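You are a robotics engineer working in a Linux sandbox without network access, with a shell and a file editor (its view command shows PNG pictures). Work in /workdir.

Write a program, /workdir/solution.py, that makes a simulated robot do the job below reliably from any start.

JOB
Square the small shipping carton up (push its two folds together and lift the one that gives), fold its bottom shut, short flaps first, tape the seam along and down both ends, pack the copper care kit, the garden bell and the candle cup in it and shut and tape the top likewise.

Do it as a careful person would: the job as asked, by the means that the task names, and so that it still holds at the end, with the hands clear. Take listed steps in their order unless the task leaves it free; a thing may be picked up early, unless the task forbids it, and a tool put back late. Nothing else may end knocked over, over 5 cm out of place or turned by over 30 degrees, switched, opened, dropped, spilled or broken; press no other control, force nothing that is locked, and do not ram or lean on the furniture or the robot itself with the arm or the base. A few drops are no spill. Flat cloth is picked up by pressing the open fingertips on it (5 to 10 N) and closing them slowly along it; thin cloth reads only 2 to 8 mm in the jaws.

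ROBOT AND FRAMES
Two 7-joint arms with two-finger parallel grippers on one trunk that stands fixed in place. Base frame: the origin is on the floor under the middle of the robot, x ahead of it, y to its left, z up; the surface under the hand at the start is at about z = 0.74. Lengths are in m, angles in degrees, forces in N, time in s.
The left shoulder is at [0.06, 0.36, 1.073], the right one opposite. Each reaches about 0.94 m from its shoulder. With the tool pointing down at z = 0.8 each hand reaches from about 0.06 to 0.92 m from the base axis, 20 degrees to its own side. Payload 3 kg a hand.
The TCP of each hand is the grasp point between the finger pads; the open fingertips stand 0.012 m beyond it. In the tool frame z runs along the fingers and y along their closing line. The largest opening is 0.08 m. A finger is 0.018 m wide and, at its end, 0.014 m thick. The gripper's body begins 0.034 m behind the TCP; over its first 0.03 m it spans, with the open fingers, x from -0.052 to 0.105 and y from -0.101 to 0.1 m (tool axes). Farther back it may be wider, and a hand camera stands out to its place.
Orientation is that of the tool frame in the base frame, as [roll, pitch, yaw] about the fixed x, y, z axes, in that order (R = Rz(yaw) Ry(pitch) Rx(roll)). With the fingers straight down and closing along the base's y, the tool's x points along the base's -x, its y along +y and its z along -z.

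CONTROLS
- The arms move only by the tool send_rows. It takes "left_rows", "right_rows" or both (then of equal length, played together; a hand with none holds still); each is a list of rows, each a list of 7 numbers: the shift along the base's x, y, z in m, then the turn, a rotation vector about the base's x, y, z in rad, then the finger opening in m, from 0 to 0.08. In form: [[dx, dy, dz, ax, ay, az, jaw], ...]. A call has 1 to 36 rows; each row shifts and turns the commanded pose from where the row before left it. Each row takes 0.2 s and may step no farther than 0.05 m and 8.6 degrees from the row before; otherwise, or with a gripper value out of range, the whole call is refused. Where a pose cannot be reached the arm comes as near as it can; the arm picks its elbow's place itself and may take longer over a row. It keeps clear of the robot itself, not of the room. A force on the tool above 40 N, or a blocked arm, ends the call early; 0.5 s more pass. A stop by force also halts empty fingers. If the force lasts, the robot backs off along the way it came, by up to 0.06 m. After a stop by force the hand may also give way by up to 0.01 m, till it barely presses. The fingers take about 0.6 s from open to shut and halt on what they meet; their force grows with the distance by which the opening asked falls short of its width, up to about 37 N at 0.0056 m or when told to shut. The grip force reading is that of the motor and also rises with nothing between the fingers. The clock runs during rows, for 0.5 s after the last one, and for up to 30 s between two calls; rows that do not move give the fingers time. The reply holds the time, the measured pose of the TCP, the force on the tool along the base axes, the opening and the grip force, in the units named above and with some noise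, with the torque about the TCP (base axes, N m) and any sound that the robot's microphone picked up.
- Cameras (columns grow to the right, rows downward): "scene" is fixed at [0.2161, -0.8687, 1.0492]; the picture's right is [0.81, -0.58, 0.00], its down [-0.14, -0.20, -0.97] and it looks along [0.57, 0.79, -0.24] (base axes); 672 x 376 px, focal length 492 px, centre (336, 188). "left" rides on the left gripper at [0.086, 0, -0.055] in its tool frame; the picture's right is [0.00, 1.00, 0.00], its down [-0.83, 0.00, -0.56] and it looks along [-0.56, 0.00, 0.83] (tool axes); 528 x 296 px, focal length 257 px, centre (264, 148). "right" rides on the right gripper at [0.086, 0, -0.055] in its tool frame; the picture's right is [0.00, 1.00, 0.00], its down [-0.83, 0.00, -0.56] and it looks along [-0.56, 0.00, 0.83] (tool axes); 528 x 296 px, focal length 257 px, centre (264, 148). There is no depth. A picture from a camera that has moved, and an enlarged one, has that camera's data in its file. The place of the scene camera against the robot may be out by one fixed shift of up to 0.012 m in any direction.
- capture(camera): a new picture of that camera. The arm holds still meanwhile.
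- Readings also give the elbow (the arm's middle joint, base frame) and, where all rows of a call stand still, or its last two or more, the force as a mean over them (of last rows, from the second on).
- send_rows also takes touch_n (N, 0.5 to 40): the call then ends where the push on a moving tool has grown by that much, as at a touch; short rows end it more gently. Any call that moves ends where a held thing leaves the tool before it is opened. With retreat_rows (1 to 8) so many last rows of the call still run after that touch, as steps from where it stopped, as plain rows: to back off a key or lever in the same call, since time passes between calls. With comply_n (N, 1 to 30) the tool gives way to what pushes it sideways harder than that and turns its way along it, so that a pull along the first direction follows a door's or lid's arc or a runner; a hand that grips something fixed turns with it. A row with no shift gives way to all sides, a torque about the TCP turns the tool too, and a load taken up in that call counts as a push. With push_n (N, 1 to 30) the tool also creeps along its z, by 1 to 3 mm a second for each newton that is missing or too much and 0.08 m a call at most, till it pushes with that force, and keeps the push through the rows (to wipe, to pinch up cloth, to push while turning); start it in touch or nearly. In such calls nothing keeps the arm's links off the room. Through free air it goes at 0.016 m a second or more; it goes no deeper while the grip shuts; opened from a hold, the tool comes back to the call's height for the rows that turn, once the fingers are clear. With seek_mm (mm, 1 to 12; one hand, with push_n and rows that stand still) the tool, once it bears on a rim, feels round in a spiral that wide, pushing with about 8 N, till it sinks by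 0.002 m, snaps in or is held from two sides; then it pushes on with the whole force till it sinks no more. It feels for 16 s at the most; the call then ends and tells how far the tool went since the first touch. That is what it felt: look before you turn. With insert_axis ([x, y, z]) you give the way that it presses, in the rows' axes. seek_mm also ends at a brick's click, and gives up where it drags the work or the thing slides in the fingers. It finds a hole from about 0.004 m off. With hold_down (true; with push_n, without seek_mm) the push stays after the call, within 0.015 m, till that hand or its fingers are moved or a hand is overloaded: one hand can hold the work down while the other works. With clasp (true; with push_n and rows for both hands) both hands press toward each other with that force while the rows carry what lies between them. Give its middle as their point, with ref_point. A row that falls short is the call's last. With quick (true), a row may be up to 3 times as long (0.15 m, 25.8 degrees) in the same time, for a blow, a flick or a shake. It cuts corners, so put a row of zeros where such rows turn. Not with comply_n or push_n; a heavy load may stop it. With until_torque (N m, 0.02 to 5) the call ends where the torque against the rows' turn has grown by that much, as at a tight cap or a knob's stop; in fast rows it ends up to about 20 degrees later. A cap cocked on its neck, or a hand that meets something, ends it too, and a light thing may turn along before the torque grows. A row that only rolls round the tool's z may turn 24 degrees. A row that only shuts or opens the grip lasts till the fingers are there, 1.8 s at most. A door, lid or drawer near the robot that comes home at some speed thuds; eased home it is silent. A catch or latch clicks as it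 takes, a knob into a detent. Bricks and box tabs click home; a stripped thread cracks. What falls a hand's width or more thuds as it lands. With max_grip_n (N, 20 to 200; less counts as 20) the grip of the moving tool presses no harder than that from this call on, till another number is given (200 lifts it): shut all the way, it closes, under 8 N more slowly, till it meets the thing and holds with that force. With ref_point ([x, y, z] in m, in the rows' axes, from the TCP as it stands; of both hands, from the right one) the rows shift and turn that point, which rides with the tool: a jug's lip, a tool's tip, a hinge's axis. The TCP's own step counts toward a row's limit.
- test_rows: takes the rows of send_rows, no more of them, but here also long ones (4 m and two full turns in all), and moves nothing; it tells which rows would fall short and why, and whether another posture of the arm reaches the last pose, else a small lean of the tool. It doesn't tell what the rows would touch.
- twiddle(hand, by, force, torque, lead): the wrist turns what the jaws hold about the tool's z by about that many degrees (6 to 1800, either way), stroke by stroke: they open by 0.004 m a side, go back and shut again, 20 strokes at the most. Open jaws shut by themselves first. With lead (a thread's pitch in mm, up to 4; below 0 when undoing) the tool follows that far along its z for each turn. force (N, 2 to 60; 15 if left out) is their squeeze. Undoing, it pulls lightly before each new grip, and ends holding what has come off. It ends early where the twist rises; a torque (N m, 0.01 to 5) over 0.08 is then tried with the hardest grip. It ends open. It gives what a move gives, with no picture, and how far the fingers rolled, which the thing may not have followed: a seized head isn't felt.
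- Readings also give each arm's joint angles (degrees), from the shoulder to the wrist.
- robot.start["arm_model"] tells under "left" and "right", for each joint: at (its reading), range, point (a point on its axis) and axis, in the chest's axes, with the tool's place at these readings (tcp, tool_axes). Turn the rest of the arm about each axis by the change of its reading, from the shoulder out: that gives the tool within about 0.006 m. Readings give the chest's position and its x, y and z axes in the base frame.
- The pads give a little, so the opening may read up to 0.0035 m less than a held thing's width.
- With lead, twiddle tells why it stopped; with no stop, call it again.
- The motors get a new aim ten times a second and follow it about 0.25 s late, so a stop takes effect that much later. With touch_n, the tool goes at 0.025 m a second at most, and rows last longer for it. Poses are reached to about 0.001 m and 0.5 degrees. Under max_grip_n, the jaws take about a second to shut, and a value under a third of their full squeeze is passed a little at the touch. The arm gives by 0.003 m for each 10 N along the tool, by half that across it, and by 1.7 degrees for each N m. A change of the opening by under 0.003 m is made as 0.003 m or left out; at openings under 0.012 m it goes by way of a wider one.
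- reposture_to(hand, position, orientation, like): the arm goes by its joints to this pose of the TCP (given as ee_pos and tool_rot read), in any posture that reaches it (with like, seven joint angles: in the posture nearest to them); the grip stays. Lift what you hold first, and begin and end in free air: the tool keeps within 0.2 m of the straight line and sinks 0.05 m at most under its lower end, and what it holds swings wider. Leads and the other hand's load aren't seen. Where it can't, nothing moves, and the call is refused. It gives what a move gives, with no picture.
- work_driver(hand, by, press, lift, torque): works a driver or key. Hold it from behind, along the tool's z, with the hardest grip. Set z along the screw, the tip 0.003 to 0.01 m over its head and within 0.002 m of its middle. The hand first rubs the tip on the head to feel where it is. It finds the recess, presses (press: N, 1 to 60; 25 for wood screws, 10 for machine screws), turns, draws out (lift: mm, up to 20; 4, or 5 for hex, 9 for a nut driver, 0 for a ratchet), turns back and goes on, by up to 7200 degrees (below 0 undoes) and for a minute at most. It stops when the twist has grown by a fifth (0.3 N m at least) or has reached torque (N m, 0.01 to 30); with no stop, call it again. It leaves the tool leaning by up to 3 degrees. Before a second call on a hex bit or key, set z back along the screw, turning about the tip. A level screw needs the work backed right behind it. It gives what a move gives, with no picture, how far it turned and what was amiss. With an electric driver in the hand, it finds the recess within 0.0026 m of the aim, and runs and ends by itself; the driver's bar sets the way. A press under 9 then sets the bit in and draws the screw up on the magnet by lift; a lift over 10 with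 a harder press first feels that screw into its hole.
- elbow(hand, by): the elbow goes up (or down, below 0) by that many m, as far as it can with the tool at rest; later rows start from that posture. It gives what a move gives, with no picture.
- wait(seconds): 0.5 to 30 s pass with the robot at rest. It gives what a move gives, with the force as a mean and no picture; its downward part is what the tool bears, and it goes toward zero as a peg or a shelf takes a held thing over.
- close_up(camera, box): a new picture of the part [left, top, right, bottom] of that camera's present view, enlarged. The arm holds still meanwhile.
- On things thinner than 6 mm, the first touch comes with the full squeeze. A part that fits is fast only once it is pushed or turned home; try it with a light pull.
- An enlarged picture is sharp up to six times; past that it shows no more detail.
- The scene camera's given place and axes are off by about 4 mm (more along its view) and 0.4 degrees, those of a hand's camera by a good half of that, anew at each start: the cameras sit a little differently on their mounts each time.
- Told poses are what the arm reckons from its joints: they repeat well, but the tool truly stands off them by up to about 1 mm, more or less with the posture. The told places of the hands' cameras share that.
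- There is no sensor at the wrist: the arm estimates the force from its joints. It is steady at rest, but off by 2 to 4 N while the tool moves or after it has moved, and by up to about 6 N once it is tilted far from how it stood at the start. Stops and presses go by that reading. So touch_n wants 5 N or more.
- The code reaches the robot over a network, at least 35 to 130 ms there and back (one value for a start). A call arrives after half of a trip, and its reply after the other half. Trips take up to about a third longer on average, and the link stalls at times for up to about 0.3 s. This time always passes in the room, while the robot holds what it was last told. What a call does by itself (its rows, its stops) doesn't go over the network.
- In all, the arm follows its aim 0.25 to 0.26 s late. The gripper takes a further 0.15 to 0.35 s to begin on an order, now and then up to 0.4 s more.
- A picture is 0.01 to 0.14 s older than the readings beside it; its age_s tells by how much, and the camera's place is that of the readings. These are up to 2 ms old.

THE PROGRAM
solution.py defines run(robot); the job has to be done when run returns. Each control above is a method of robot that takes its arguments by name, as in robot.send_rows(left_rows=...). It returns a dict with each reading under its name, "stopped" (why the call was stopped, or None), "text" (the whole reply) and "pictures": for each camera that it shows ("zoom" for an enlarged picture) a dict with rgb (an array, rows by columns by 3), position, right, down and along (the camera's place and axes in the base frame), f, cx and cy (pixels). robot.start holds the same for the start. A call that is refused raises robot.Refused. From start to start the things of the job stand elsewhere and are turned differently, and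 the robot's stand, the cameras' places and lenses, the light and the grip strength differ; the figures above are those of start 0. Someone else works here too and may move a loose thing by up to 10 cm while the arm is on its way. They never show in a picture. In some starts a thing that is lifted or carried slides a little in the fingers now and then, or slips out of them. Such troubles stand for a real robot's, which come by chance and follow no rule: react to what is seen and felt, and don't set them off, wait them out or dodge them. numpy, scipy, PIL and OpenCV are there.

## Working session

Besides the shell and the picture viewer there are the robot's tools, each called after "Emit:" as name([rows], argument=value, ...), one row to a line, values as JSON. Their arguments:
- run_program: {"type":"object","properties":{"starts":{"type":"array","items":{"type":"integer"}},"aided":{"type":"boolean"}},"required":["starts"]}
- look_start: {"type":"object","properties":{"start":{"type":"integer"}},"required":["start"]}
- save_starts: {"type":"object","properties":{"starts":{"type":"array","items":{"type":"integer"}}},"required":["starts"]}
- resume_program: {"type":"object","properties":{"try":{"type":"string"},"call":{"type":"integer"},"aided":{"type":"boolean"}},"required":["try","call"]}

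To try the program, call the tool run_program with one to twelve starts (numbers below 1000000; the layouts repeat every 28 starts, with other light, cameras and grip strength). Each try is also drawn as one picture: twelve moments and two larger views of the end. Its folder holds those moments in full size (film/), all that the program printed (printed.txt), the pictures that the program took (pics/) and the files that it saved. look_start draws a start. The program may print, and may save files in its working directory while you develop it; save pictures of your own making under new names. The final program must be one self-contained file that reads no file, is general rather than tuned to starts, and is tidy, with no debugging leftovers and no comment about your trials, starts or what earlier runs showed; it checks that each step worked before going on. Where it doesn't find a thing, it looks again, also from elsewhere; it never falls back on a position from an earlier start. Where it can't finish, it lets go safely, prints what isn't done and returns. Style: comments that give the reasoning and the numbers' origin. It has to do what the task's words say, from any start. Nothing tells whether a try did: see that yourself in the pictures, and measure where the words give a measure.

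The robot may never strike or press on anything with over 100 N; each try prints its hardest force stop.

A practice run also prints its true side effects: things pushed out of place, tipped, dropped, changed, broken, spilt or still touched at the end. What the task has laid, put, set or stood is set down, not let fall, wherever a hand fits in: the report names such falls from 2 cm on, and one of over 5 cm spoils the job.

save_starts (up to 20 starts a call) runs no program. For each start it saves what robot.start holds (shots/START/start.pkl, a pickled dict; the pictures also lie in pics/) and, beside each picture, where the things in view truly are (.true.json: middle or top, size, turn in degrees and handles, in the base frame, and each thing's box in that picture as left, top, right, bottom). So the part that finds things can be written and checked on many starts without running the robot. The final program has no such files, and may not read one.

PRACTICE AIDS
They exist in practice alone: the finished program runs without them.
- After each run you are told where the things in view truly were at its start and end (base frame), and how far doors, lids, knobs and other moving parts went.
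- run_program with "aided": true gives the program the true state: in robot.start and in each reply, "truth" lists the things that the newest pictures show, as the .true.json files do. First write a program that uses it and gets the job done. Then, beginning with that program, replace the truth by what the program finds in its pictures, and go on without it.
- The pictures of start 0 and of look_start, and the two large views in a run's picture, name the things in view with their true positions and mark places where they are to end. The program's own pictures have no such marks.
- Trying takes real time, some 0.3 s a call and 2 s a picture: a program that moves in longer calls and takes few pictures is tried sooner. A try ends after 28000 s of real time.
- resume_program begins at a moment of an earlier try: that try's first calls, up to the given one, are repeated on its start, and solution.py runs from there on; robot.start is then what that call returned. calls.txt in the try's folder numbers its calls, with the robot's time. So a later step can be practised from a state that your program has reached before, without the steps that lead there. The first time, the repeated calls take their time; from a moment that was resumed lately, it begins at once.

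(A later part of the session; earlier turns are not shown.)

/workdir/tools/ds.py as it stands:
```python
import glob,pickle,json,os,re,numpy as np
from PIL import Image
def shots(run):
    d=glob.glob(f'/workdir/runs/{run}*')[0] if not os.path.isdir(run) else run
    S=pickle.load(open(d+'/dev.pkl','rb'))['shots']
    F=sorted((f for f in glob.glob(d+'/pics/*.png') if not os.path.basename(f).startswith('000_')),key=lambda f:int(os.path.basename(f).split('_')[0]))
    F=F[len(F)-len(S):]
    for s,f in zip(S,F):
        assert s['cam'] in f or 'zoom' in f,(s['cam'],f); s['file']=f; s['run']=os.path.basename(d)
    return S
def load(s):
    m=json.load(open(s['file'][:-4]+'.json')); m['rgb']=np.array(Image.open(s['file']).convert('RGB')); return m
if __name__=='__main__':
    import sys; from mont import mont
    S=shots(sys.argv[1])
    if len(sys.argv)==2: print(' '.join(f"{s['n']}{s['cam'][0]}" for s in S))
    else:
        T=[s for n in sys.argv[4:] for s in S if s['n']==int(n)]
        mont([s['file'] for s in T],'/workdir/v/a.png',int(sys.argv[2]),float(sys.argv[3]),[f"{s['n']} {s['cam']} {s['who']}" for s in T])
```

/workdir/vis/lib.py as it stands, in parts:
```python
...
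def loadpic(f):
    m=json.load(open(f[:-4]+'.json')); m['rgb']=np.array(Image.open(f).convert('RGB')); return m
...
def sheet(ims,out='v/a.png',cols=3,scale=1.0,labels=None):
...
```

Emit:
run_program(starts=[172,173,174,175,176,177,178,179,180,181,182,183])

```text
start 172: the program ran to its end; ended at 754 s after 419 calls; force stops 0; side effects: none; picture: runs/118_start172/film.png
truly, at the start (base frame, m): small shipping carton middle [0.74, -0.125, 0.742], turned -90.0 degrees; copper care kit middle [0.681, 0.082, 0.756], turned -103.0 degrees; small shipping carton inside top [0.69, -0.125, 0.818], turned -90.0 degrees; garden bell middle [0.877, 0.151, 0.765], turned -125.0 degrees; candle cup middle [0.784, 0.282, 0.759], turned -101.0 degrees; small shipping carton back bottom flap middle [0.646, -0.275, 0.751], turned to 0.0 degrees (shut 90.0, open 0.0); small shipping carton right bottom flap middle [0.65, -0.31, 0.744], turned to -0.0 degrees (shut 90.0, open 0.0); small shipping carton front bottom flap middle [0.646, -0.125, 0.742], turned to 0.0 degrees (shut 90.0, open 0.0); small shipping carton left bottom flap middle [0.65, -0.09, 0.748], turned to 0.0 degrees (shut 90.0, open 0.0); small shipping carton back wall middle [0.74, -0.275, 0.751], turned to 178.0 degrees (shut 90.0, open 0.0); small shipping carton right wall middle [0.74, -0.31, 0.744], turned to 2.0 degrees (shut 90.0, open 0.0); small shipping carton left wall middle [0.74, -0.09, 0.748], turned to 2.0 degrees (shut 90.0, open 0.0); small shipping carton back top flap middle [0.834, -0.275, 0.751], turned to 0.0 degrees (shut 90.0, open 0.0); small shipping carton right top flap middle [0.83, -0.31, 0.744], turned to -0.0 degrees (shut 90.0, open 0.0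); small shipping carton front top flap middle [0.834, -0.125, 0.742], turned to 0.0 degrees (shut 90.0, open 0.0); small shipping carton left top flap middle [0.83, -0.09, 0.748], turned to 0.0 degrees (shut 90.0, open 0.0)
truly, at the end (base frame, m): small shipping carton middle [0.678, -0.023, 0.797], turned 1.0 degrees; small shipping carton front top flap middle [0.679, -0.061, 0.853], turned to 90.4 degrees (shut 90.0, open 0.0); small shipping carton left top flap middle [0.609, -0.099, 0.847], turned to 93.8 degrees (shut 90.0, open 0.0); small shipping carton back top flap middle [0.687, -0.138, 0.853], turned to 90.2 degrees (shut 90.0, open 0.0); small shipping carton left wall middle [0.571, -0.101, 0.797], turned to 87.4 degrees (shut 90.0, open 0.0); small shipping carton back wall middle [0.687, -0.176, 0.797], turned to 92.6 degrees (shut 90.0, open 0.0)
truly, parts that move: small shipping carton back bottom flap turns from 90 (shut) to 0 (open) degrees: 0 at the start, -3.8 to 90.5 on the way, 90 at the end; small shipping carton right bottom flap turns from 90 (shut) to 0 (open) degrees: -0 at the start, -0 to 162.1 on the way, 92.5 at the end; small shipping carton front bottom flap turns from 90 (shut) to 0 (open) degrees: 0 at the start, 0 to 90.4 on the way, 90 at the end; small shipping carton left bottom flap turns from 90 (shut) to 0 (open) degrees: 0 at the start, 0 to 157.2 on the way, 90.1 at the end; small shipping carton back wall turns from 90 (shut) to 0 (open) degrees: 178 at the start, 50.4 to 178 on the way, 92.6 at the end; small shipping carton right wall turns from 90 (shut) to 0 (open) degrees: 2 at the start, 2 to 129.6 on the way, 87.4 at the end; small shipping carton left wall turns from 90 (shut) to 0 (open) degrees: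 2 at the start, 2 to 129.6 on the way, 87.4 at the end; small shipping carton back top flap turns from 90 (shut) to 0 (open) degrees: 0 at the start, -119.1 to 90.4 on the way, 90.2 at the end
Trying to move the goods aside: the kit does not lie as it was seen
The goods are packed and the carton is taped at both ends.

start 173: the program ran to its end; ended at 758 s after 428 calls; force stops 0; side effects: none; picture: runs/118_start173/film.png
truly, at the start (base frame, m): small shipping carton middle [0.702, -0.107, 0.742], turned -67.0 degrees; copper care kit middle [0.73, 0.305, 0.756], turned -64.0 degrees; small shipping carton inside top [0.657, -0.126, 0.818], turned -67.0 degrees; garden bell middle [0.745, 0.08, 0.765], turned 8.0 degrees; candle cup middle [0.614, 0.137, 0.759], turned 120.0 degrees; small shipping carton left bottom flap middle [0.606, -0.109, 0.748], turned to 0.0 degrees (shut 90.0, open 0.0); small shipping carton front bottom flap middle [0.616, -0.143, 0.742], turned to 0.0 degrees (shut 90.0, open 0.0); small shipping carton back bottom flap middle [0.674, -0.281, 0.751], turned to 0.0 degrees (shut 90.0, open 0.0); small shipping carton left wall middle [0.689, -0.074, 0.748], turned to 2.0 degrees (shut 90.0, open 0.0); small shipping carton right bottom flap middle [0.691, -0.312, 0.744], turned to -0.0 degrees (shut 90.0, open 0.0); small shipping carton back wall middle [0.761, -0.245, 0.751], turned to 178.0 degrees (shut 90.0, open 0.0); small shipping carton right wall middle [0.774, -0.277, 0.744], turned to 2.0 degrees (shut 90.0, open 0.0); small shipping carton left top flap middle [0.772, -0.039, 0.748], turned to 0.0 degrees (shut 90.0, open 0.0)
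truly, at the end (base frame, m): small shipping carton middle [0.677, -0.023, 0.797], turned 1.0 degrees; small shipping carton front top flap middle [0.678, -0.062, 0.853], turned to 90.4 degrees (shut 90.0, open 0.0); small shipping carton left top flap middle [0.608, -0.1, 0.847], turned to 93.0 degrees (shut 90.0, open 0.0); small shipping carton back top flap middle [0.686, -0.139, 0.853], turned to 90.2 degrees (shut 90.0, open 0.0); small shipping carton left wall middle [0.57, -0.102, 0.797], turned to 87.5 degrees (shut 90.0, open 0.0); small shipping carton back wall middle [0.687, -0.177, 0.797], turned to 92.5 degrees (shut 90.0, open 0.0)
truly, parts that move: small shipping carton left bottom flap turns from 90 (shut) to 0 (open) degrees: 0 at the start, 0 to 160.5 on the way, 92.1 at the end; small shipping carton front bottom flap turns from 90 (shut) to 0 (open) degrees: 0 at the start, 0 to 90.5 on the way, 90 at the end; small shipping carton back bottom flap turns from 90 (shut) to 0 (open) degrees: 0 at the start, -3.7 to 90.5 on the way, 90 at the end; small shipping carton left wall turns from 90 (shut) to 0 (open) degrees: 2 at the start, 2 to 129.8 on the way, 87.5 at the end; small shipping carton right bottom flap turns from 90 (shut) to 0 (open) degrees: -0 at the start, -0 to 159.8 on the way, 91.6 at the end; small shipping carton back wall turns from 90 (shut) to 0 (open) degrees: 178 at the start, 50.2 to 178 on the way, 92.5 at the end; small shipping carton right wall turns from 90 (shut) to 0 (open) degrees: 2 at the start, 2 to 129.8 on the way, 87.5 at the end; small shipping carton left top flap turns from 90 (shut) to 0 (open) degrees: 0 at the start, 0 to 156.6 on the way, 93 at the end
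Trying to move the goods aside: the cup is not between the fingers
The goods are packed and the carton is taped at both ends.

start 174: the program ran to its end; ended at 741 s after 428 calls; force stops 0; side effects: ship cup was dropped, not set down; candle cup was let fall 17 cm into its place; picture: runs/118_start174/film.png
truly, at the start (base frame, m): small shipping carton middle [0.748, -0.161, 0.742], turned -90.0 degrees; copper care kit middle [0.725, 0.039, 0.756], turned 18.0 degrees; small shipping carton inside top [0.698, -0.161, 0.818], turned -90.0 degrees; garden bell middle [0.837, 0.063, 0.765], turned -103.0 degrees; candle cup middle [0.73, 0.147, 0.759], turned -70.0 degrees; small shipping carton back bottom flap middle [0.654, -0.311, 0.751], turned to 0.0 degrees (shut 90.0, open 0.0); small shipping carton right bottom flap middle [0.658, -0.347, 0.744], turned to -0.0 degrees (shut 90.0, open 0.0); small shipping carton front bottom flap middle [0.654, -0.162, 0.742], turned to 0.0 degrees (shut 90.0, open 0.0); small shipping carton left bottom flap middle [0.658, -0.126, 0.748], turned to 0.0 degrees (shut 90.0, open 0.0); small shipping carton back wall middle [0.748, -0.311, 0.751], turned to 178.0 degrees (shut 90.0, open 0.0); small shipping carton right wall middle [0.748, -0.347, 0.744], turned to 2.0 degrees (shut 90.0, open 0.0); small shipping carton left wall middle [0.748, -0.126, 0.748], turned to 2.0 degrees (shut 90.0, open 0.0)
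truly, at the end (base frame, m): small shipping carton middle [0.675, -0.023, 0.797], turned 1.0 degrees; small shipping carton front top flap middle [0.675, -0.061, 0.853], turned to 90.4 degrees (shut 90.0, open 0.0); small shipping carton left top flap middle [0.605, -0.099, 0.847], turned to 93.0 degrees (shut 90.0, open 0.0); small shipping carton back top flap middle [0.683, -0.138, 0.853], turned to 90.2 degrees (shut 90.0, open 0.0); small shipping carton left wall middle [0.567, -0.101, 0.797], turned to 87.4 degrees (shut 90.0, open 0.0); small shipping carton back wall middle [0.683, -0.176, 0.797], turned to 92.6 degrees (shut 90.0, open 0.0)
truly, parts that move: small shipping carton back bottom flap turns from 90 (shut) to 0 (open) degrees: 0 at the start, -3.9 to 90.4 on the way, 90 at the end; small shipping carton right bottom flap turns from 90 (shut) to 0 (open) degrees: -0 at the start, -0 to 159.8 on the way, 91.2 at the end; small shipping carton front bottom flap turns from 90 (shut) to 0 (open) degrees: 0 at the start, 0 to 90.4 on the way, 90 at the end; small shipping carton left bottom flap turns from 90 (shut) to 0 (open) degrees: 0 at the start, 0 to 159.3 on the way, 91.2 at the end; small shipping carton back wall turns from 90 (shut) to 0 (open) degrees: 178 at the start, 49.7 to 178 on the way, 92.6 at the end; small shipping carton right wall turns from 90 (shut) to 0 (open) degrees: 2 at the start, 2 to 130.3 on the way, 87.4 at the end; small shipping carton left wall turns from 90 (shut) to 0 (open) degrees: 2 at the start, 2 to 130.3 on the way, 87.4 at the end; small shipping carton left top flap turns from 90 (shut) to 0 (open) degrees: 0 at the start, 0 to 156.8 on the way, 93 at the end
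Trying to pack the cup: stopped in row 1 (left hand): the held thing left the tool; the commanded pose is now the measured one
The goods are packed and the carton is taped at both ends.

start 175: the program ran to its end; ended at 693 s after 388 calls; force stops 0; side effects: none; picture: runs/118_start175/film.png
truly, at the start (base frame, m): small shipping carton middle [0.76, -0.193, 0.742], turned -91.0 degrees; copper care kit middle [0.8, 0.232, 0.756], turned 109.0 degrees; small shipping carton inside top [0.711, -0.192, 0.818], turned -91.0 degrees; garden bell middle [0.777, 0.04, 0.765], turned -12.0 degrees; candle cup middle [0.704, 0.251, 0.759], turned 57.0 degrees; small shipping carton back bottom flap middle [0.664, -0.341, 0.751], turned to 0.0 degrees (shut 90.0, open 0.0); small shipping carton right bottom flap middle [0.667, -0.376, 0.744], turned to -0.0 degrees (shut 90.0, open 0.0); small shipping carton front bottom flap middle [0.666, -0.191, 0.742], turned to 0.0 degrees (shut 90.0, open 0.0); small shipping carton back wall middle [0.758, -0.343, 0.751], turned to 178.0 degrees (shut 90.0, open 0.0); small shipping carton right wall middle [0.757, -0.378, 0.744], turned to 2.0 degrees (shut 90.0, open 0.0); small shipping carton left bottom flap middle [0.671, -0.156, 0.748], turned to 0.0 degrees (shut 90.0, open 0.0); small shipping carton left wall middle [0.761, -0.158, 0.748], turned to 2.0 degrees (shut 90.0, open 0.0); small shipping carton back top flap middle [0.852, -0.344, 0.751], turned to 0.0 degrees (shut 90.0, open 0.0); red tape gun middle [0.774, -0.556, 0.769], turned 10.0 degrees; small shipping carton right top flap middle [0.847, -0.379, 0.744], turned to -0.0 degrees (shut 90.0, open 0.0)
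truly, at the end (base frame, m): small shipping carton middle [0.678, -0.023, 0.797], turned 1.0 degrees; small shipping carton front top flap middle [0.678, -0.061, 0.853], turned to 90.4 degrees (shut 90.0, open 0.0); small shipping carton left top flap middle [0.608, -0.099, 0.846], turned to 94.0 degrees (shut 90.0, open 0.0); small shipping carton back top flap middle [0.686, -0.138, 0.853], turned to 90.2 degrees (shut 90.0, open 0.0); small shipping carton left wall middle [0.57, -0.101, 0.797], turned to 87.4 degrees (shut 90.0, open 0.0); small shipping carton back wall middle [0.687, -0.176, 0.797], turned to 92.6 degrees (shut 90.0, open 0.0)
truly, parts that move: small shipping carton back bottom flap turns from 90 (shut) to 0 (open) degrees: 0 at the start, -4.1 to 90.4 on the way, 90 at the end; small shipping carton right bottom flap turns from 90 (shut) to 0 (open) degrees: -0 at the start, -0 to 158.5 on the way, 90.6 at the end; small shipping carton front bottom flap turns from 90 (shut) to 0 (open) degrees: 0 at the start, 0 to 90.4 on the way, 90 at the end; small shipping carton back wall turns from 90 (shut) to 0 (open) degrees: 178 at the start, 49.5 to 178 on the way, 92.6 at the end; small shipping carton right wall turns from 90 (shut) to 0 (open) degrees: 2 at the start, 2 to 130.5 on the way, 87.4 at the end; small shipping carton left bottom flap turns from 90 (shut) to 0 (open) degrees: 0 at the start, 0 to 158.5 on the way, 90.6 at the end; small shipping carton left wall turns from 90 (shut) to 0 (open) degrees: 2 at the start, 2 to 130.5 on the way, 87.4 at the end; small shipping carton back top flap turns from 90 (shut) to 0 (open) degrees: 0 at the start, -119.1 to 90.4 on the way, 90.2 at the end
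The goods are packed and the carton is taped at both ends.

start 176: the program ran to its end; ended at 761 s after 431 calls; force stops 0; side effects: none; picture: runs/118_start176/film.png
truly, at the start (base frame, m): small shipping carton middle [0.691, -0.146, 0.742], turned -74.0 degrees; copper care kit middle [0.8, 0.209, 0.756], turned -37.0 degrees; small shipping carton inside top [0.644, -0.16, 0.818], turned -74.0 degrees; garden bell middle [0.849, 0.036, 0.765], turned -115.0 degrees; candle cup middle [0.674, 0.238, 0.759], turned 140.0 degrees; small shipping carton back bottom flap middle [0.643, -0.316, 0.751], turned to 0.0 degrees (shut 90.0, open 0.0); small shipping carton front bottom flap middle [0.601, -0.172, 0.742], turned to 0.0 degrees (shut 90.0, open 0.0); small shipping carton left bottom flap middle [0.595, -0.137, 0.748], turned to 0.0 degrees (shut 90.0, open 0.0); small shipping carton right bottom flap middle [0.656, -0.349, 0.744], turned to -0.0 degrees (shut 90.0, open 0.0); small shipping carton back wall middle [0.733, -0.29, 0.751], turned to 178.0 degrees (shut 90.0, open 0.0); small shipping carton left wall middle [0.681, -0.112, 0.748], turned to 2.0 degrees (shut 90.0, open 0.0); small shipping carton right wall middle [0.743, -0.324, 0.744], turned to 2.0 degrees (shut 90.0, open 0.0); small shipping carton back top flap middle [0.823, -0.264, 0.751], turned to 0.0 degrees (shut 90.0, open 0.0); small shipping carton left top flap middle [0.768, -0.087, 0.748], turned to 0.0 degrees (shut 90.0, open 0.0); small shipping carton front top flap middle [0.781, -0.12, 0.742], turned to 0.0 degrees (shut 90.0, open 0.0)
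truly, at the end (base frame, m): small shipping carton middle [0.677, -0.023, 0.797], turned 1.0 degrees; small shipping carton front top flap middle [0.677, -0.062, 0.853], turned to 90.4 degrees (shut 90.0, open 0.0); small shipping carton left top flap middle [0.607, -0.099, 0.847], turned to 93.6 degrees (shut 90.0, open 0.0); small shipping carton back top flap middle [0.685, -0.139, 0.853], turned to 90.2 degrees (shut 90.0, open 0.0); small shipping carton left wall middle [0.569, -0.102, 0.797], turned to 87.4 degrees (shut 90.0, open 0.0); small shipping carton back wall middle [0.685, -0.177, 0.797], turned to 92.6 degrees (shut 90.0, open 0.0)
truly, parts that move: small shipping carton back bottom flap turns from 90 (shut) to 0 (open) degrees: 0 at the start, -4.8 to 90.5 on the way, 90 at the end; small shipping carton front bottom flap turns from 90 (shut) to 0 (open) degrees: 0 at the start, 0 to 90.4 on the way, 90 at the end; small shipping carton left bottom flap turns from 90 (shut) to 0 (open) degrees: 0 at the start, 0 to 156.1 on the way, 89.7 at the end; small shipping carton right bottom flap turns from 90 (shut) to 0 (open) degrees: -0 at the start, -0 to 162.2 on the way, 92.6 at the end; small shipping carton back wall turns from 90 (shut) to 0 (open) degrees: 178 at the start, 49.8 to 178 on the way, 92.6 at the end; small shipping carton left wall turns from 90 (shut) to 0 (open) degrees: 2 at the start, 2 to 130.2 on the way, 87.4 at the end; small shipping carton right wall turns from 90 (shut) to 0 (open) degrees: 2 at the start, 2 to 130.2 on the way, 87.4 at the end; small shipping carton back top flap turns from 90 (shut) to 0 (open) degrees: 0 at the start, -118.4 to 90.5 on the way, 90.2 at the end
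Trying to pack the care kit: the kit does not lie as it was seen
The goods are packed and the carton is taped at both ends.

start 177: the program ran to its end; ended at 738 s after 424 calls; force stops 0; side effects: none; picture: runs/118_start177/film.png
truly, at the start (base frame, m): small shipping carton middle [0.748, -0.157, 0.742], turned -107.0 degrees; copper care kit middle [0.671, 0.113, 0.756], turned 24.0 degrees; small shipping carton inside top [0.701, -0.142, 0.818], turned -107.0 degrees; garden bell middle [0.774, 0.007, 0.765], turned 107.0 degrees; candle cup middle [0.554, 0.14, 0.759], turned -154.0 degrees; small shipping carton back bottom flap middle [0.614, -0.272, 0.751], turned to 0.0 degrees (shut 90.0, open 0.0); small shipping carton right bottom flap middle [0.607, -0.307, 0.744], turned to -0.0 degrees (shut 90.0, open 0.0); small shipping carton back wall middle [0.703, -0.3, 0.751], turned to 178.0 degrees (shut 90.0, open 0.0); small shipping carton front bottom flap middle [0.658, -0.129, 0.742], turned to 0.0 degrees (shut 90.0, open 0.0); small shipping carton left bottom flap middle [0.673, -0.097, 0.748], turned to 0.0 degrees (shut 90.0, open 0.0); small shipping carton left wall middle [0.758, -0.123, 0.748], turned to 2.0 degrees (shut 90.0, open 0.0); small shipping carton back top flap middle [0.793, -0.328, 0.751], turned to 0.0 degrees (shut 90.0, open 0.0); small shipping carton front top flap middle [0.838, -0.185, 0.742], turned to 0.0 degrees (shut 90.0, open 0.0); small shipping carton left top flap middle [0.844, -0.15, 0.748], turned to 0.0 degrees (shut 90.0, open 0.0); red tape gun middle [0.724, -0.556, 0.769], turned 10.0 degrees
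truly, at the end (base frame, m): small shipping carton middle [0.679, -0.024, 0.797], turned 1.0 degrees; small shipping carton front top flap middle [0.68, -0.062, 0.853], turned to 90.4 degrees (shut 90.0, open 0.0); small shipping carton left top flap middle [0.61, -0.1, 0.846], turned to 94.2 degrees (shut 90.0, open 0.0); small shipping carton back top flap middle [0.687, -0.139, 0.853], turned to 90.2 degrees (shut 90.0, open 0.0); small shipping carton left wall middle [0.572, -0.102, 0.797], turned to 87.4 degrees (shut 90.0, open 0.0); small shipping carton back wall middle [0.688, -0.177, 0.797], turned to 92.6 degrees (shut 90.0, open 0.0)
truly, parts that move: small shipping carton back bottom flap turns from 90 (shut) to 0 (open) degrees: 0 at the start, -4.9 to 90.5 on the way, 90 at the end; small shipping carton right bottom flap turns from 90 (shut) to 0 (open) degrees: -0 at the start, -0 to 163.5 on the way, 93.2 at the end; small shipping carton back wall turns from 90 (shut) to 0 (open) degrees: 178 at the start, 49.6 to 178 on the way, 92.6 at the end; small shipping carton front bottom flap turns from 90 (shut) to 0 (open) degrees: 0 at the start, 0 to 90.4 on the way, 90 at the end; small shipping carton left bottom flap turns from 90 (shut) to 0 (open) degrees: 0 at the start, 0 to 155.9 on the way, 89.7 at the end; small shipping carton left wall turns from 90 (shut) to 0 (open) degrees: 2 at the start, 2 to 130.4 on the way, 87.4 at the end; small shipping carton back top flap turns from 90 (shut) to 0 (open) degrees: 0 at the start, -118.9 to 90.4 on the way, 90.2 at the end; small shipping carton front top flap turns from 90 (shut) to 0 (open) degrees: 0 at the start, -118.9 to 90.4 on the way, 90.4 at the end
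The goods are packed and the carton is taped at both ends.

start 178: the program ran to its end; ended at 757 s after 422 calls; force stops 0; side effects: none; picture: runs/118_start178/film.png
truly, at the start (base frame, m): small shipping carton middle [0.702, -0.207, 0.742], turned -99.0 degrees; copper care kit middle [0.6, 0.014, 0.756], turned 36.0 degrees; small shipping carton inside top [0.653, -0.199, 0.818], turned -99.0 degrees; garden bell middle [0.704, -0.023, 0.765], turned 57.0 degrees; candle cup middle [0.632, 0.205, 0.759], turned 98.0 degrees; small shipping carton back bottom flap middle [0.585, -0.34, 0.751], turned to 0.0 degrees (shut 90.0, open 0.0); small shipping carton right bottom flap middle [0.583, -0.375, 0.744], turned to -0.0 degrees (shut 90.0, open 0.0); small shipping carton front bottom flap middle [0.609, -0.192, 0.742], turned to 0.0 degrees (shut 90.0, open 0.0); small shipping carton left bottom flap middle [0.619, -0.158, 0.748], turned to 0.0 degrees (shut 90.0, open 0.0); small shipping carton back wall middle [0.678, -0.355, 0.751], turned to 178.0 degrees (shut 90.0, open 0.0); small shipping carton left wall middle [0.707, -0.172, 0.748], turned to 2.0 degrees (shut 90.0, open 0.0); small shipping carton back top flap middle [0.77, -0.37, 0.751], turned to 0.0 degrees (shut 90.0, open 0.0); small shipping carton front top flap middle [0.794, -0.222, 0.742], turned to 0.0 degrees (shut 90.0, open 0.0); small shipping carton left top flap middle [0.796, -0.186, 0.748], turned to 0.0 degrees (shut 90.0, open 0.0)
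truly, at the end (base frame, m): small shipping carton middle [0.676, -0.023, 0.797], turned 0.0 degrees; small shipping carton front top flap middle [0.676, -0.061, 0.853], turned to 90.4 degrees (shut 90.0, open 0.0); small shipping carton left top flap middle [0.606, -0.099, 0.846], turned to 94.0 degrees (shut 90.0, open 0.0); small shipping carton back top flap middle [0.683, -0.138, 0.853], turned to 90.1 degrees (shut 90.0, open 0.0); small shipping carton left wall middle [0.568, -0.101, 0.797], turned to 87.5 degrees (shut 90.0, open 0.0); small shipping carton back wall middle [0.684, -0.176, 0.797], turned to 92.5 degrees (shut 90.0, open 0.0)
truly, parts that move: small shipping carton back bottom flap turns from 90 (shut) to 0 (open) degrees: 0 at the start, -4.6 to 90.5 on the way, 90 at the end; small shipping carton right bottom flap turns from 90 (shut) to 0 (open) degrees: -0 at the start, -0 to 161.9 on the way, 92.4 at the end; small shipping carton front bottom flap turns from 90 (shut) to 0 (open) degrees: 0 at the start, 0 to 90.4 on the way, 90 at the end; small shipping carton left bottom flap turns from 90 (shut) to 0 (open) degrees: 0 at the start, 0 to 156 on the way, 89.8 at the end; small shipping carton back wall turns from 90 (shut) to 0 (open) degrees: 178 at the start, 49.2 to 178 on the way, 92.5 at the end; small shipping carton left wall turns from 90 (shut) to 0 (open) degrees: 2 at the start, 2 to 130.8 on the way, 87.5 at the end; small shipping carton back top flap turns from 90 (shut) to 0 (open) degrees: 0 at the start, -120 to 90.4 on the way, 90.1 at the end; small shipping carton front top flap turns from 90 (shut) to 0 (open) degrees: 0 at the start, -119.8 to 90.4 on the way, 90.4 at the end
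The goods are packed and the carton is taped at both ends.

start 179: the program ran to its end; ended at 539 s after 357 calls; force stops 0; side effects: none; picture: runs/118_start179/film.png
truly, at the start (base frame, m): small shipping carton middle [0.733, -0.1, 0.742], turned -97.0 degrees; copper care kit middle [0.812, 0.115, 0.756], turned 89.0 degrees; small shipping carton inside top [0.684, -0.094, 0.818], turned -97.0 degrees; garden bell middle [0.703, 0.185, 0.765], turned 130.0 degrees; candle cup middle [0.595, 0.115, 0.759], turned 153.0 degrees; small shipping carton back bottom flap middle [0.621, -0.237, 0.751], turned to 0.0 degrees (shut 90.0, open 0.0); small shipping carton right bottom flap middle [0.62, -0.272, 0.744], turned to -0.0 degrees (shut 90.0, open 0.0); small shipping carton back wall middle [0.714, -0.249, 0.751], turned to 178.0 degrees (shut 90.0, open 0.0); small shipping carton front bottom flap middle [0.64, -0.088, 0.742], turned to 0.0 degrees (shut 90.0, open 0.0); small shipping carton back top flap middle [0.807, -0.261, 0.751], turned to 0.0 degrees (shut 90.0, open 0.0); small shipping carton left bottom flap middle [0.649, -0.054, 0.748], turned to 0.0 degrees (shut 90.0, open 0.0); red tape gun middle [0.7, -0.527, 0.769], turned 17.0 degrees; small shipping carton left wall middle [0.738, -0.066, 0.748], turned to 2.0 degrees (shut 90.0, open 0.0); small shipping carton front top flap middle [0.826, -0.112, 0.742], turned to 0.0 degrees (shut 90.0, open 0.0); small shipping carton left top flap middle [0.827, -0.077, 0.748], turned to 0.0 degrees (shut 90.0, open 0.0)
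truly, at the end (base frame, m): small shipping carton middle [0.673, -0.023, 0.871], turned -180.0 degrees; copper care kit middle [0.6, 0.274, 0.756], turned 90.0 degrees; small shipping carton inside top [0.673, -0.099, 0.921], turned -180.0 degrees; garden bell middle [0.78, 0.237, 0.765], turned 133.0 degrees; candle cup middle [0.688, 0.298, 0.759], turned 92.0 degrees; small shipping carton back bottom flap middle [0.667, -0.146, 0.95], turned to 53.4 degrees (shut 90.0, open 0.0); small shipping carton front bottom flap middle [0.673, -0.053, 0.95], turned to 53.3 degrees (shut 90.0, open 0.0); small shipping carton right bottom flap middle [0.596, -0.102, 0.918], turned to 97.3 degrees (shut 90.0, open 0.0); small shipping carton back wall middle [0.667, -0.176, 0.871], turned to 92.6 degrees (shut 90.0, open 0.0); small shipping carton right wall middle [0.558, -0.1, 0.871], turned to 87.4 degrees (shut 90.0, open 0.0); small shipping carton left bottom flap middle [0.744, -0.097, 0.922], turned to 91.9 degrees (shut 90.0, open 0.0); small shipping carton left wall middle [0.782, -0.099, 0.871], turned to 87.4 degrees (shut 90.0, open 0.0)
truly, parts that move: small shipping carton back bottom flap turns from 90 (shut) to 0 (open) degrees: 0 at the start, -4.4 to 90.5 on the way, 53.4 at the end; small shipping carton right bottom flap turns from 90 (shut) to 0 (open) degrees: -0 at the start, -0 to 165 on the way, 97.3 at the end; small shipping carton back wall turns from 90 (shut) to 0 (open) degrees: 178 at the start, 49.3 to 178 on the way, 92.6 at the end; small shipping carton front bottom flap turns from 90 (shut) to 0 (open) degrees: 0 at the start, 0 to 90.4 on the way, 53.3 at the end; small shipping carton back top flap turns from 90 (shut) to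 0 (open) degrees: 0 at the start, -0.1 to 6.4 on the way, 1.2 at the end; small shipping carton left bottom flap turns from 90 (shut) to 0 (open) degrees: 0 at the start, 0 to 155 on the way, 91.9 at the end; small shipping carton left wall turns from 90 (shut) to 0 (open) degrees: 2 at the start, 2 to 130.7 on the way, 87.4 at the end; small shipping carton front top flap turns from 90 (shut) to 0 (open) degrees: 0 at the start, -0.3 to 0.7 on the way, 0.5 at the end
Trying to tape the bottom: stopped in row 9 (right hand): the held thing left the tool; the commanded pose is now the measured one
Trying to tape the bottom: the tape gun is not in sight
Trying to tape the bottom: the tape gun is not in sight
Trying to tape the bottom: the tape gun is not in sight
Trying to tape the bottom: the tape gun is not in sight
Trying to tape the bottom: the tape gun is not in sight
Trying to tape the bottom: the tape gun is not in sight
Trying to tape the bottom: the tape gun is not in sight
Not done: tape the bottom, turn the box over, spread the top's long flaps, pack the care kit, pack the bell, pack the cup, raise the top's long flaps, fold the top's short flaps, fold the top's long flaps, tape the top, put the tape gun back.

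start 180: the program ran to its end; ended at 872 s after 497 calls; force stops 0; side effects: none; picture: runs/118_start180/film.png
truly, at the start (base frame, m): small shipping carton middle [0.7, -0.209, 0.742], turned -81.0 degrees; copper care kit middle [0.676, 0.158, 0.756], turned 168.0 degrees; small shipping carton inside top [0.651, -0.217, 0.818], turned -81.0 degrees; garden bell middle [0.752, 0.0, 0.765], turned -21.0 degrees; candle cup middle [0.823, 0.151, 0.759], turned -133.0 degrees; small shipping carton left bottom flap middle [0.605, -0.188, 0.748], turned to 0.0 degrees (shut 90.0, open 0.0); small shipping carton front bottom flap middle [0.607, -0.224, 0.742], turned to 0.0 degrees (shut 90.0, open 0.0); small shipping carton back bottom flap middle [0.63, -0.372, 0.751], turned to 0.0 degrees (shut 90.0, open 0.0); small shipping carton left wall middle [0.694, -0.174, 0.748], turned to 2.0 degrees (shut 90.0, open 0.0); small shipping carton right bottom flap middle [0.64, -0.406, 0.744], turned to -0.0 degrees (shut 90.0, open 0.0); small shipping carton back wall middle [0.723, -0.357, 0.751], turned to 178.0 degrees (shut 90.0, open 0.0); small shipping carton left top flap middle [0.783, -0.16, 0.748], turned to 0.0 degrees (shut 90.0, open 0.0); small shipping carton front top flap middle [0.792, -0.194, 0.742], turned to 0.0 degrees (shut 90.0, open 0.0); small shipping carton back top flap middle [0.816, -0.342, 0.751], turned to 0.0 degrees (shut 90.0, open 0.0)
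truly, at the end (base frame, m): small shipping carton middle [0.658, -0.024, 0.797], turned 1.0 degrees; small shipping carton front top flap middle [0.659, -0.062, 0.853], turned to 90.4 degrees (shut 90.0, open 0.0); small shipping carton back top flap middle [0.667, -0.139, 0.853], turned to 90.2 degrees (shut 90.0, open 0.0); small shipping carton left top flap middle [0.589, -0.101, 0.846], turned to 94.5 degrees (shut 90.0, open 0.0); small shipping carton back wall middle [0.668, -0.177, 0.797], turned to 92.5 degrees (shut 90.0, open 0.0); small shipping carton left wall middle [0.551, -0.103, 0.797], turned to 87.5 degrees (shut 90.0, open 0.0)
truly, parts that move: small shipping carton left bottom flap turns from 90 (shut) to 0 (open) degrees: 0 at the start, 0 to 162.1 on the way, 92.7 at the end; small shipping carton front bottom flap turns from 90 (shut) to 0 (open) degrees: 0 at the start, 0 to 90.5 on the way, 90 at the end; small shipping carton back bottom flap turns from 90 (shut) to 0 (open) degrees: 0 at the start, -4.8 to 90.4 on the way, 90 at the end; small shipping carton left wall turns from 90 (shut) to 0 (open) degrees: 2 at the start, 2 to 130 on the way, 87.5 at the end; small shipping carton right bottom flap turns from 90 (shut) to 0 (open) degrees: -0 at the start, -0 to 158.3 on the way, 90.6 at the end; small shipping carton back wall turns from 90 (shut) to 0 (open) degrees: 178 at the start, 50 to 178 on the way, 92.5 at the end; small shipping carton left top flap turns from 90 (shut) to 0 (open) degrees: 0 at the start, 0 to 159.4 on the way, 94.5 at the end; small shipping carton front top flap turns from 90 (shut) to 0 (open) degrees: 0 at the start, -118.5 to 90.4 on the way, 90.4 at the end
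Trying to tape the top: stopped in row 5 (right hand): the held thing left the tool; the commanded pose is now the measured one
Trying to tape the top: the gun does not sit in the fingers as it should
The goods are packed and the carton is taped at both ends.

start 181: the program ran to its end; ended at 690 s after 397 calls; force stops 0; side effects: candle cup was let fall 3 cm into its place; picture: runs/118_start181/film.png
truly, at the start (base frame, m): small shipping carton middle [0.686, -0.186, 0.742], turned -65.0 degrees; copper care kit middle [0.888, 0.166, 0.756], turned 173.0 degrees; small shipping carton inside top [0.64, -0.206, 0.818], turned -65.0 degrees; garden bell middle [0.72, 0.054, 0.765], turned 139.0 degrees; candle cup middle [0.665, 0.185, 0.759], turned -45.0 degrees; small shipping carton back bottom flap middle [0.663, -0.361, 0.751], turned to 0.0 degrees (shut 90.0, open 0.0); small shipping carton front bottom flap middle [0.6, -0.225, 0.742], turned to 0.0 degrees (shut 90.0, open 0.0); small shipping carton left bottom flap middle [0.589, -0.191, 0.748], turned to 0.0 degrees (shut 90.0, open 0.0); small shipping carton right bottom flap middle [0.681, -0.391, 0.744], turned to -0.0 degrees (shut 90.0, open 0.0); small shipping carton back wall middle [0.748, -0.322, 0.751], turned to 178.0 degrees (shut 90.0, open 0.0); small shipping carton left wall middle [0.671, -0.154, 0.748], turned to 2.0 degrees (shut 90.0, open 0.0)
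truly, at the end (base frame, m): small shipping carton middle [0.674, -0.022, 0.797], turned 1.0 degrees; copper care kit middle [0.679, -0.106, 0.76], turned 92.0 degrees; small shipping carton inside top [0.675, -0.099, 0.748], turned 1.0 degrees; garden bell middle [0.68, -0.133, 0.801], turned 51.0 degrees; candle cup middle [0.619, 0.212, 0.764], turned -118.0 degrees; small shipping carton left top flap middle [0.567, -0.101, 0.887], turned to -0.0 degrees (shut 90.0, open 0.0); small shipping carton front top flap middle [0.673, 0.011, 0.872], turned to -60.1 degrees (shut 90.0, open 0.0); small shipping carton back top flap middle [0.684, -0.209, 0.872], turned to -60.5 degrees (shut 90.0, open 0.0); small shipping carton right top flap middle [0.79, -0.097, 0.887], turned to 0.0 degrees (shut 90.0, open 0.0); small shipping carton left wall middle [0.567, -0.101, 0.797], turned to 87.4 degrees (shut 90.0, open 0.0); small shipping carton back wall middle [0.683, -0.176, 0.797], turned to 92.6 degrees (shut 90.0, open 0.0)
truly, parts that move: small shipping carton back bottom flap turns from 90 (shut) to 0 (open) degrees: 0 at the start, -4.4 to 90.5 on the way, 90.1 at the end; small shipping carton front bottom flap turns from 90 (shut) to 0 (open) degrees: 0 at the start, 0 to 90.4 on the way, 90.3 at the end; small shipping carton left bottom flap turns from 90 (shut) to 0 (open) degrees: 0 at the start, 0 to 156.8 on the way, 90.8 at the end; small shipping carton right bottom flap turns from 90 (shut) to 0 (open) degrees: -0 at the start, -0 to 162.7 on the way, 93.1 at the end; small shipping carton back wall turns from 90 (shut) to 0 (open) degrees: 178 at the start, 49.5 to 178 on the way, 92.6 at the end; small shipping carton left wall turns from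 90 (shut) to 0 (open) degrees: 2 at the start, 2 to 130.5 on the way, 87.4 at the end; small shipping carton left top flap turns from 90 (shut) to 0 (open) degrees: 0 at the start, 0 to 0 on the way, -0 at the end; small shipping carton front top flap turns from 90 (shut) to 0 (open) degrees: 0 at the start, -118.6 to 1.5 on the way, -60.1 at the end
Trying to move the goods aside: the kit is not between the fingers
Trying to move the goods aside: stopped in row 4 (left hand): the held thing left the tool; the commanded pose is now the measured one
Trying to move the goods aside: stopped in row 12 (left hand): the held thing left the tool; the commanded pose is now the measured one
Trying to pack the cup: stopped in row 5 (left hand): the held thing left the tool; the commanded pose is now the measured one
Trying to pack the cup: the cup does not lie as it was seen
Trying to pack the cup: the cup does not lie as it was seen
Trying to pack the cup: the cup does not lie as it was seen
Trying to pack the cup: the cup does not lie as it was seen
Trying to pack the cup: the cup does not lie as it was seen
Trying to pack the cup: the cup does not lie as it was seen
Trying to pack the cup: the cup does not lie as it was seen
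Not done: pack the cup, raise the top's long flaps, fold the top's short flaps, fold the top's long flaps, tape the top, put the tape gun back.

start 182: the program ran to its end; ended at 776 s after 429 calls; force stops 0; side effects: none; picture: runs/118_start182/film.png
truly, at the start (base frame, m): small shipping carton middle [0.703, -0.173, 0.742], turned -103.0 degrees; copper care kit middle [0.675, 0.093, 0.756], turned 22.0 degrees; small shipping carton inside top [0.655, -0.162, 0.818], turned -103.0 degrees; garden bell middle [0.783, 0.025, 0.765], turned -163.0 degrees; candle cup middle [0.571, 0.002, 0.759], turned -108.0 degrees; small shipping carton back bottom flap middle [0.579, -0.299, 0.751], turned to 0.0 degrees (shut 90.0, open 0.0); small shipping carton right bottom flap middle [0.575, -0.334, 0.744], turned to -0.0 degrees (shut 90.0, open 0.0); small shipping carton back wall middle [0.671, -0.319, 0.751], turned to 178.0 degrees (shut 90.0, open 0.0); small shipping carton front bottom flap middle [0.612, -0.152, 0.742], turned to 0.0 degrees (shut 90.0, open 0.0); small shipping carton right wall middle [0.663, -0.354, 0.744], turned to 2.0 degrees (shut 90.0, open 0.0); small shipping carton left bottom flap middle [0.623, -0.119, 0.748], turned to 0.0 degrees (shut 90.0, open 0.0); small shipping carton left wall middle [0.711, -0.139, 0.748], turned to 2.0 degrees (shut 90.0, open 0.0); small shipping carton back top flap middle [0.762, -0.339, 0.751], turned to 0.0 degrees (shut 90.0, open 0.0); small shipping carton right top flap middle [0.751, -0.373, 0.744], turned to -0.0 degrees (shut 90.0, open 0.0); small shipping carton front top flap middle [0.795, -0.193, 0.742], turned to 0.0 degrees (shut 90.0, open 0.0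); small shipping carton left top flap middle [0.799, -0.158, 0.748], turned to 0.0 degrees (shut 90.0, open 0.0)
truly, at the end (base frame, m): small shipping carton middle [0.678, -0.023, 0.797], turned 1.0 degrees; small shipping carton front top flap middle [0.679, -0.061, 0.853], turned to 90.4 degrees (shut 90.0, open 0.0); small shipping carton left top flap middle [0.609, -0.099, 0.846], turned to 94.0 degrees (shut 90.0, open 0.0); small shipping carton back top flap middle [0.687, -0.138, 0.853], turned to 90.2 degrees (shut 90.0, open 0.0); small shipping carton left wall middle [0.571, -0.102, 0.797], turned to 87.4 degrees (shut 90.0, open 0.0); small shipping carton back wall middle [0.687, -0.177, 0.797], turned to 92.6 degrees (shut 90.0, open 0.0)
truly, parts that move: small shipping carton back bottom flap turns from 90 (shut) to 0 (open) degrees: 0 at the start, -3.9 to 90.4 on the way, 90 at the end; small shipping carton right bottom flap turns from 90 (shut) to 0 (open) degrees: -0 at the start, -0 to 155.9 on the way, 89.8 at the end; small shipping carton back wall turns from 90 (shut) to 0 (open) degrees: 178 at the start, 49.8 to 178 on the way, 92.6 at the end; small shipping carton front bottom flap turns from 90 (shut) to 0 (open) degrees: 0 at the start, 0 to 90.5 on the way, 90 at the end; small shipping carton right wall turns from 90 (shut) to 0 (open) degrees: 2 at the start, 2 to 130.2 on the way, 87.4 at the end; small shipping carton left bottom flap turns from 90 (shut) to 0 (open) degrees: 0 at the start, 0 to 163 on the way, 93.2 at the end; small shipping carton left wall turns from 90 (shut) to 0 (open) degrees: 2 at the start, 2 to 130.2 on the way, 87.4 at the end; small shipping carton back top flap turns from 90 (shut)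 to 0 (open) degrees: 0 at the start, -118.5 to 90.4 on the way, 90.2 at the end
Trying to move the goods aside: the kit is not between the fingers
The goods are packed and the carton is taped at both ends.

start 183: the program ran to its end; ended at 222 s after 118 calls; force stops 0; side effects: none; picture: runs/118_start183/film.png
truly, at the start (base frame, m): small shipping carton middle [0.716, -0.172, 0.742], turned -113.0 degrees; copper care kit middle [0.702, 0.065, 0.756], turned -130.0 degrees; small shipping carton inside top [0.671, -0.153, 0.818], turned -113.0 degrees; garden bell middle [0.879, -0.043, 0.765], turned 36.0 degrees; candle cup middle [0.664, 0.196, 0.759], turned -12.0 degrees; small shipping carton back bottom flap middle [0.571, -0.273, 0.751], turned to 0.0 degrees (shut 90.0, open 0.0); small shipping carton right bottom flap middle [0.561, -0.307, 0.744], turned to -0.0 degrees (shut 90.0, open 0.0); small shipping carton back wall middle [0.658, -0.31, 0.751], turned to 178.0 degrees (shut 90.0, open 0.0); small shipping carton front bottom flap middle [0.63, -0.135, 0.742], turned to 0.0 degrees (shut 90.0, open 0.0); small shipping carton left bottom flap middle [0.647, -0.105, 0.748], turned to 0.0 degrees (shut 90.0, open 0.0); small shipping carton back top flap middle [0.744, -0.347, 0.751], turned to 0.0 degrees (shut 90.0, open 0.0); small shipping carton left wall middle [0.73, -0.14, 0.748], turned to 2.0 degrees (shut 90.0, open 0.0); small shipping carton front top flap middle [0.803, -0.209, 0.742], turned to 0.0 degrees (shut 90.0, open 0.0)
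truly, at the end (base frame, m): small shipping carton middle [0.716, -0.172, 0.742], turned -113.0 degrees; copper care kit middle [0.702, 0.065, 0.756], turned -130.0 degrees; small shipping carton inside top [0.671, -0.153, 0.818], turned -113.0 degrees; garden bell middle [0.879, -0.043, 0.765], turned 36.0 degrees; candle cup middle [0.664, 0.196, 0.759], turned -12.0 degrees
truly, parts that move: small shipping carton back bottom flap turns from 90 (shut) to 0 (open) degrees: 0 at the start, 0 to 0 on the way, 0 at the end; small shipping carton right bottom flap turns from 90 (shut) to 0 (open) degrees: -0 at the start, -0 to -0 on the way, -0 at the end; small shipping carton back wall turns from 90 (shut) to 0 (open) degrees: 178 at the start, 178 to 178 on the way, 178 at the end; small shipping carton front bottom flap turns from 90 (shut) to 0 (open) degrees: 0 at the start, 0 to 0 on the way, 0 at the end; small shipping carton left bottom flap turns from 90 (shut) to 0 (open) degrees: 0 at the start, 0 to 0 on the way, 0 at the end; small shipping carton back top flap turns from 90 (shut) to 0 (open) degrees: 0 at the start, 0 to 0 on the way, 0 at the end; small shipping carton left wall turns from 90 (shut) to 0 (open) degrees: 2 at the start, 2 to 2 on the way, 2 at the end; small shipping carton front top flap turns from 90 (shut) to 0 (open) degrees: 0 at the start, 0 to 0 on the way, 0 at the end
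Trying to move the goods aside: a pose was out of reach
Trying to move the goods aside: a pose was out of reach
Trying to move the goods aside: a pose was out of reach
Trying to move the goods aside: a pose was out of reach
Trying to move the goods aside: a pose was out of reach
Trying to move the goods aside: a pose was out of reach
Trying to move the goods aside: a pose was out of reach
Trying to move the goods aside: a pose was out of reach
Not done: move the goods aside, square the carton up, stand it up, fold the bottom's short flaps, fold the bottom's long flaps, tape the bottom, turn the box over, spread the top's long flaps, pack the care kit, pack the bell, pack the cup, raise the top's long flaps, fold the top's short flaps, fold the top's long flaps, tape the top, put the tape gun back.
```

```bash
cd /workdir && sed -n 1,24p runs/118_start183/calls.txt | tr '\n' ';'; echo; for r in 174 179 181 183; do ls runs/118_start$r/pics | grep png | tail -14 | tr '\n' ' '; echo; done; python3 - <<'E'
exec(open('vis/lib.py').read())
fs=[sorted(glob.glob(f'runs/118_start179/pics/*_right.png'))[k] for k in (-5,-4,-3,-2)]+[sorted(glob.glob(f'runs/118_start181/pics/*_left.png'))[k] for k in (-2,-1)]
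sheet([loadpic(f)['rgb'] for f in fs],cols=3,labels=[f[9:] for f in fs])
E
```

```text
1 2.4 s send_rows;2 2.4 s capture;3 2.5 s capture;4 4.0 s send_rows;5 4.1 s capture;6 5.5 s send_rows;7 5.6 s capture;8 7.4 s send_rows;9 7.4 s capture;10 8.0 s test_rows;11 14.6 s send_rows;12 14.6 s capture;13 15.8 s send_rows;14 18.2 s send_rows;15 19.4 s send_rows;16 23.3 s send_rows;17 28.5 s send_rows;18 29.6 s reposture_to;19 32.4 s send_rows;20 32.5 s capture;21 32.5 s capture;22 35.4 s send_rows;23 35.5 s capture;24 36.1 s test_rows;
420_right.png 423_right.png 427_right.png 431_right.png 433_right.png 439_right.png 447_right.png 451_right.png 457_right.png 464_right.png 468_left.png 469_right.png 471_left.png 475_right.png 
365_left.png 366_right.png 368_left.png 369_right.png 377_left.png 378_right.png 380_left.png 381_right.png 385_left.png 386_right.png 388_right.png 390_right.png 392_right.png 394_right.png 
405_left.png 407_left.png 415_left.png 416_right.png 418_left.png 420_left.png 425_left.png 426_right.png 428_left.png 430_left.png 436_left.png 437_right.png 440_left.png 442_left.png 
082_left.png 086_left.png 096_left.png 097_right.png 099_left.png 103_left.png 112_left.png 113_right.png 116_left.png 119_left.png 129_left.png 130_right.png 132_left.png 136_left.png 
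```

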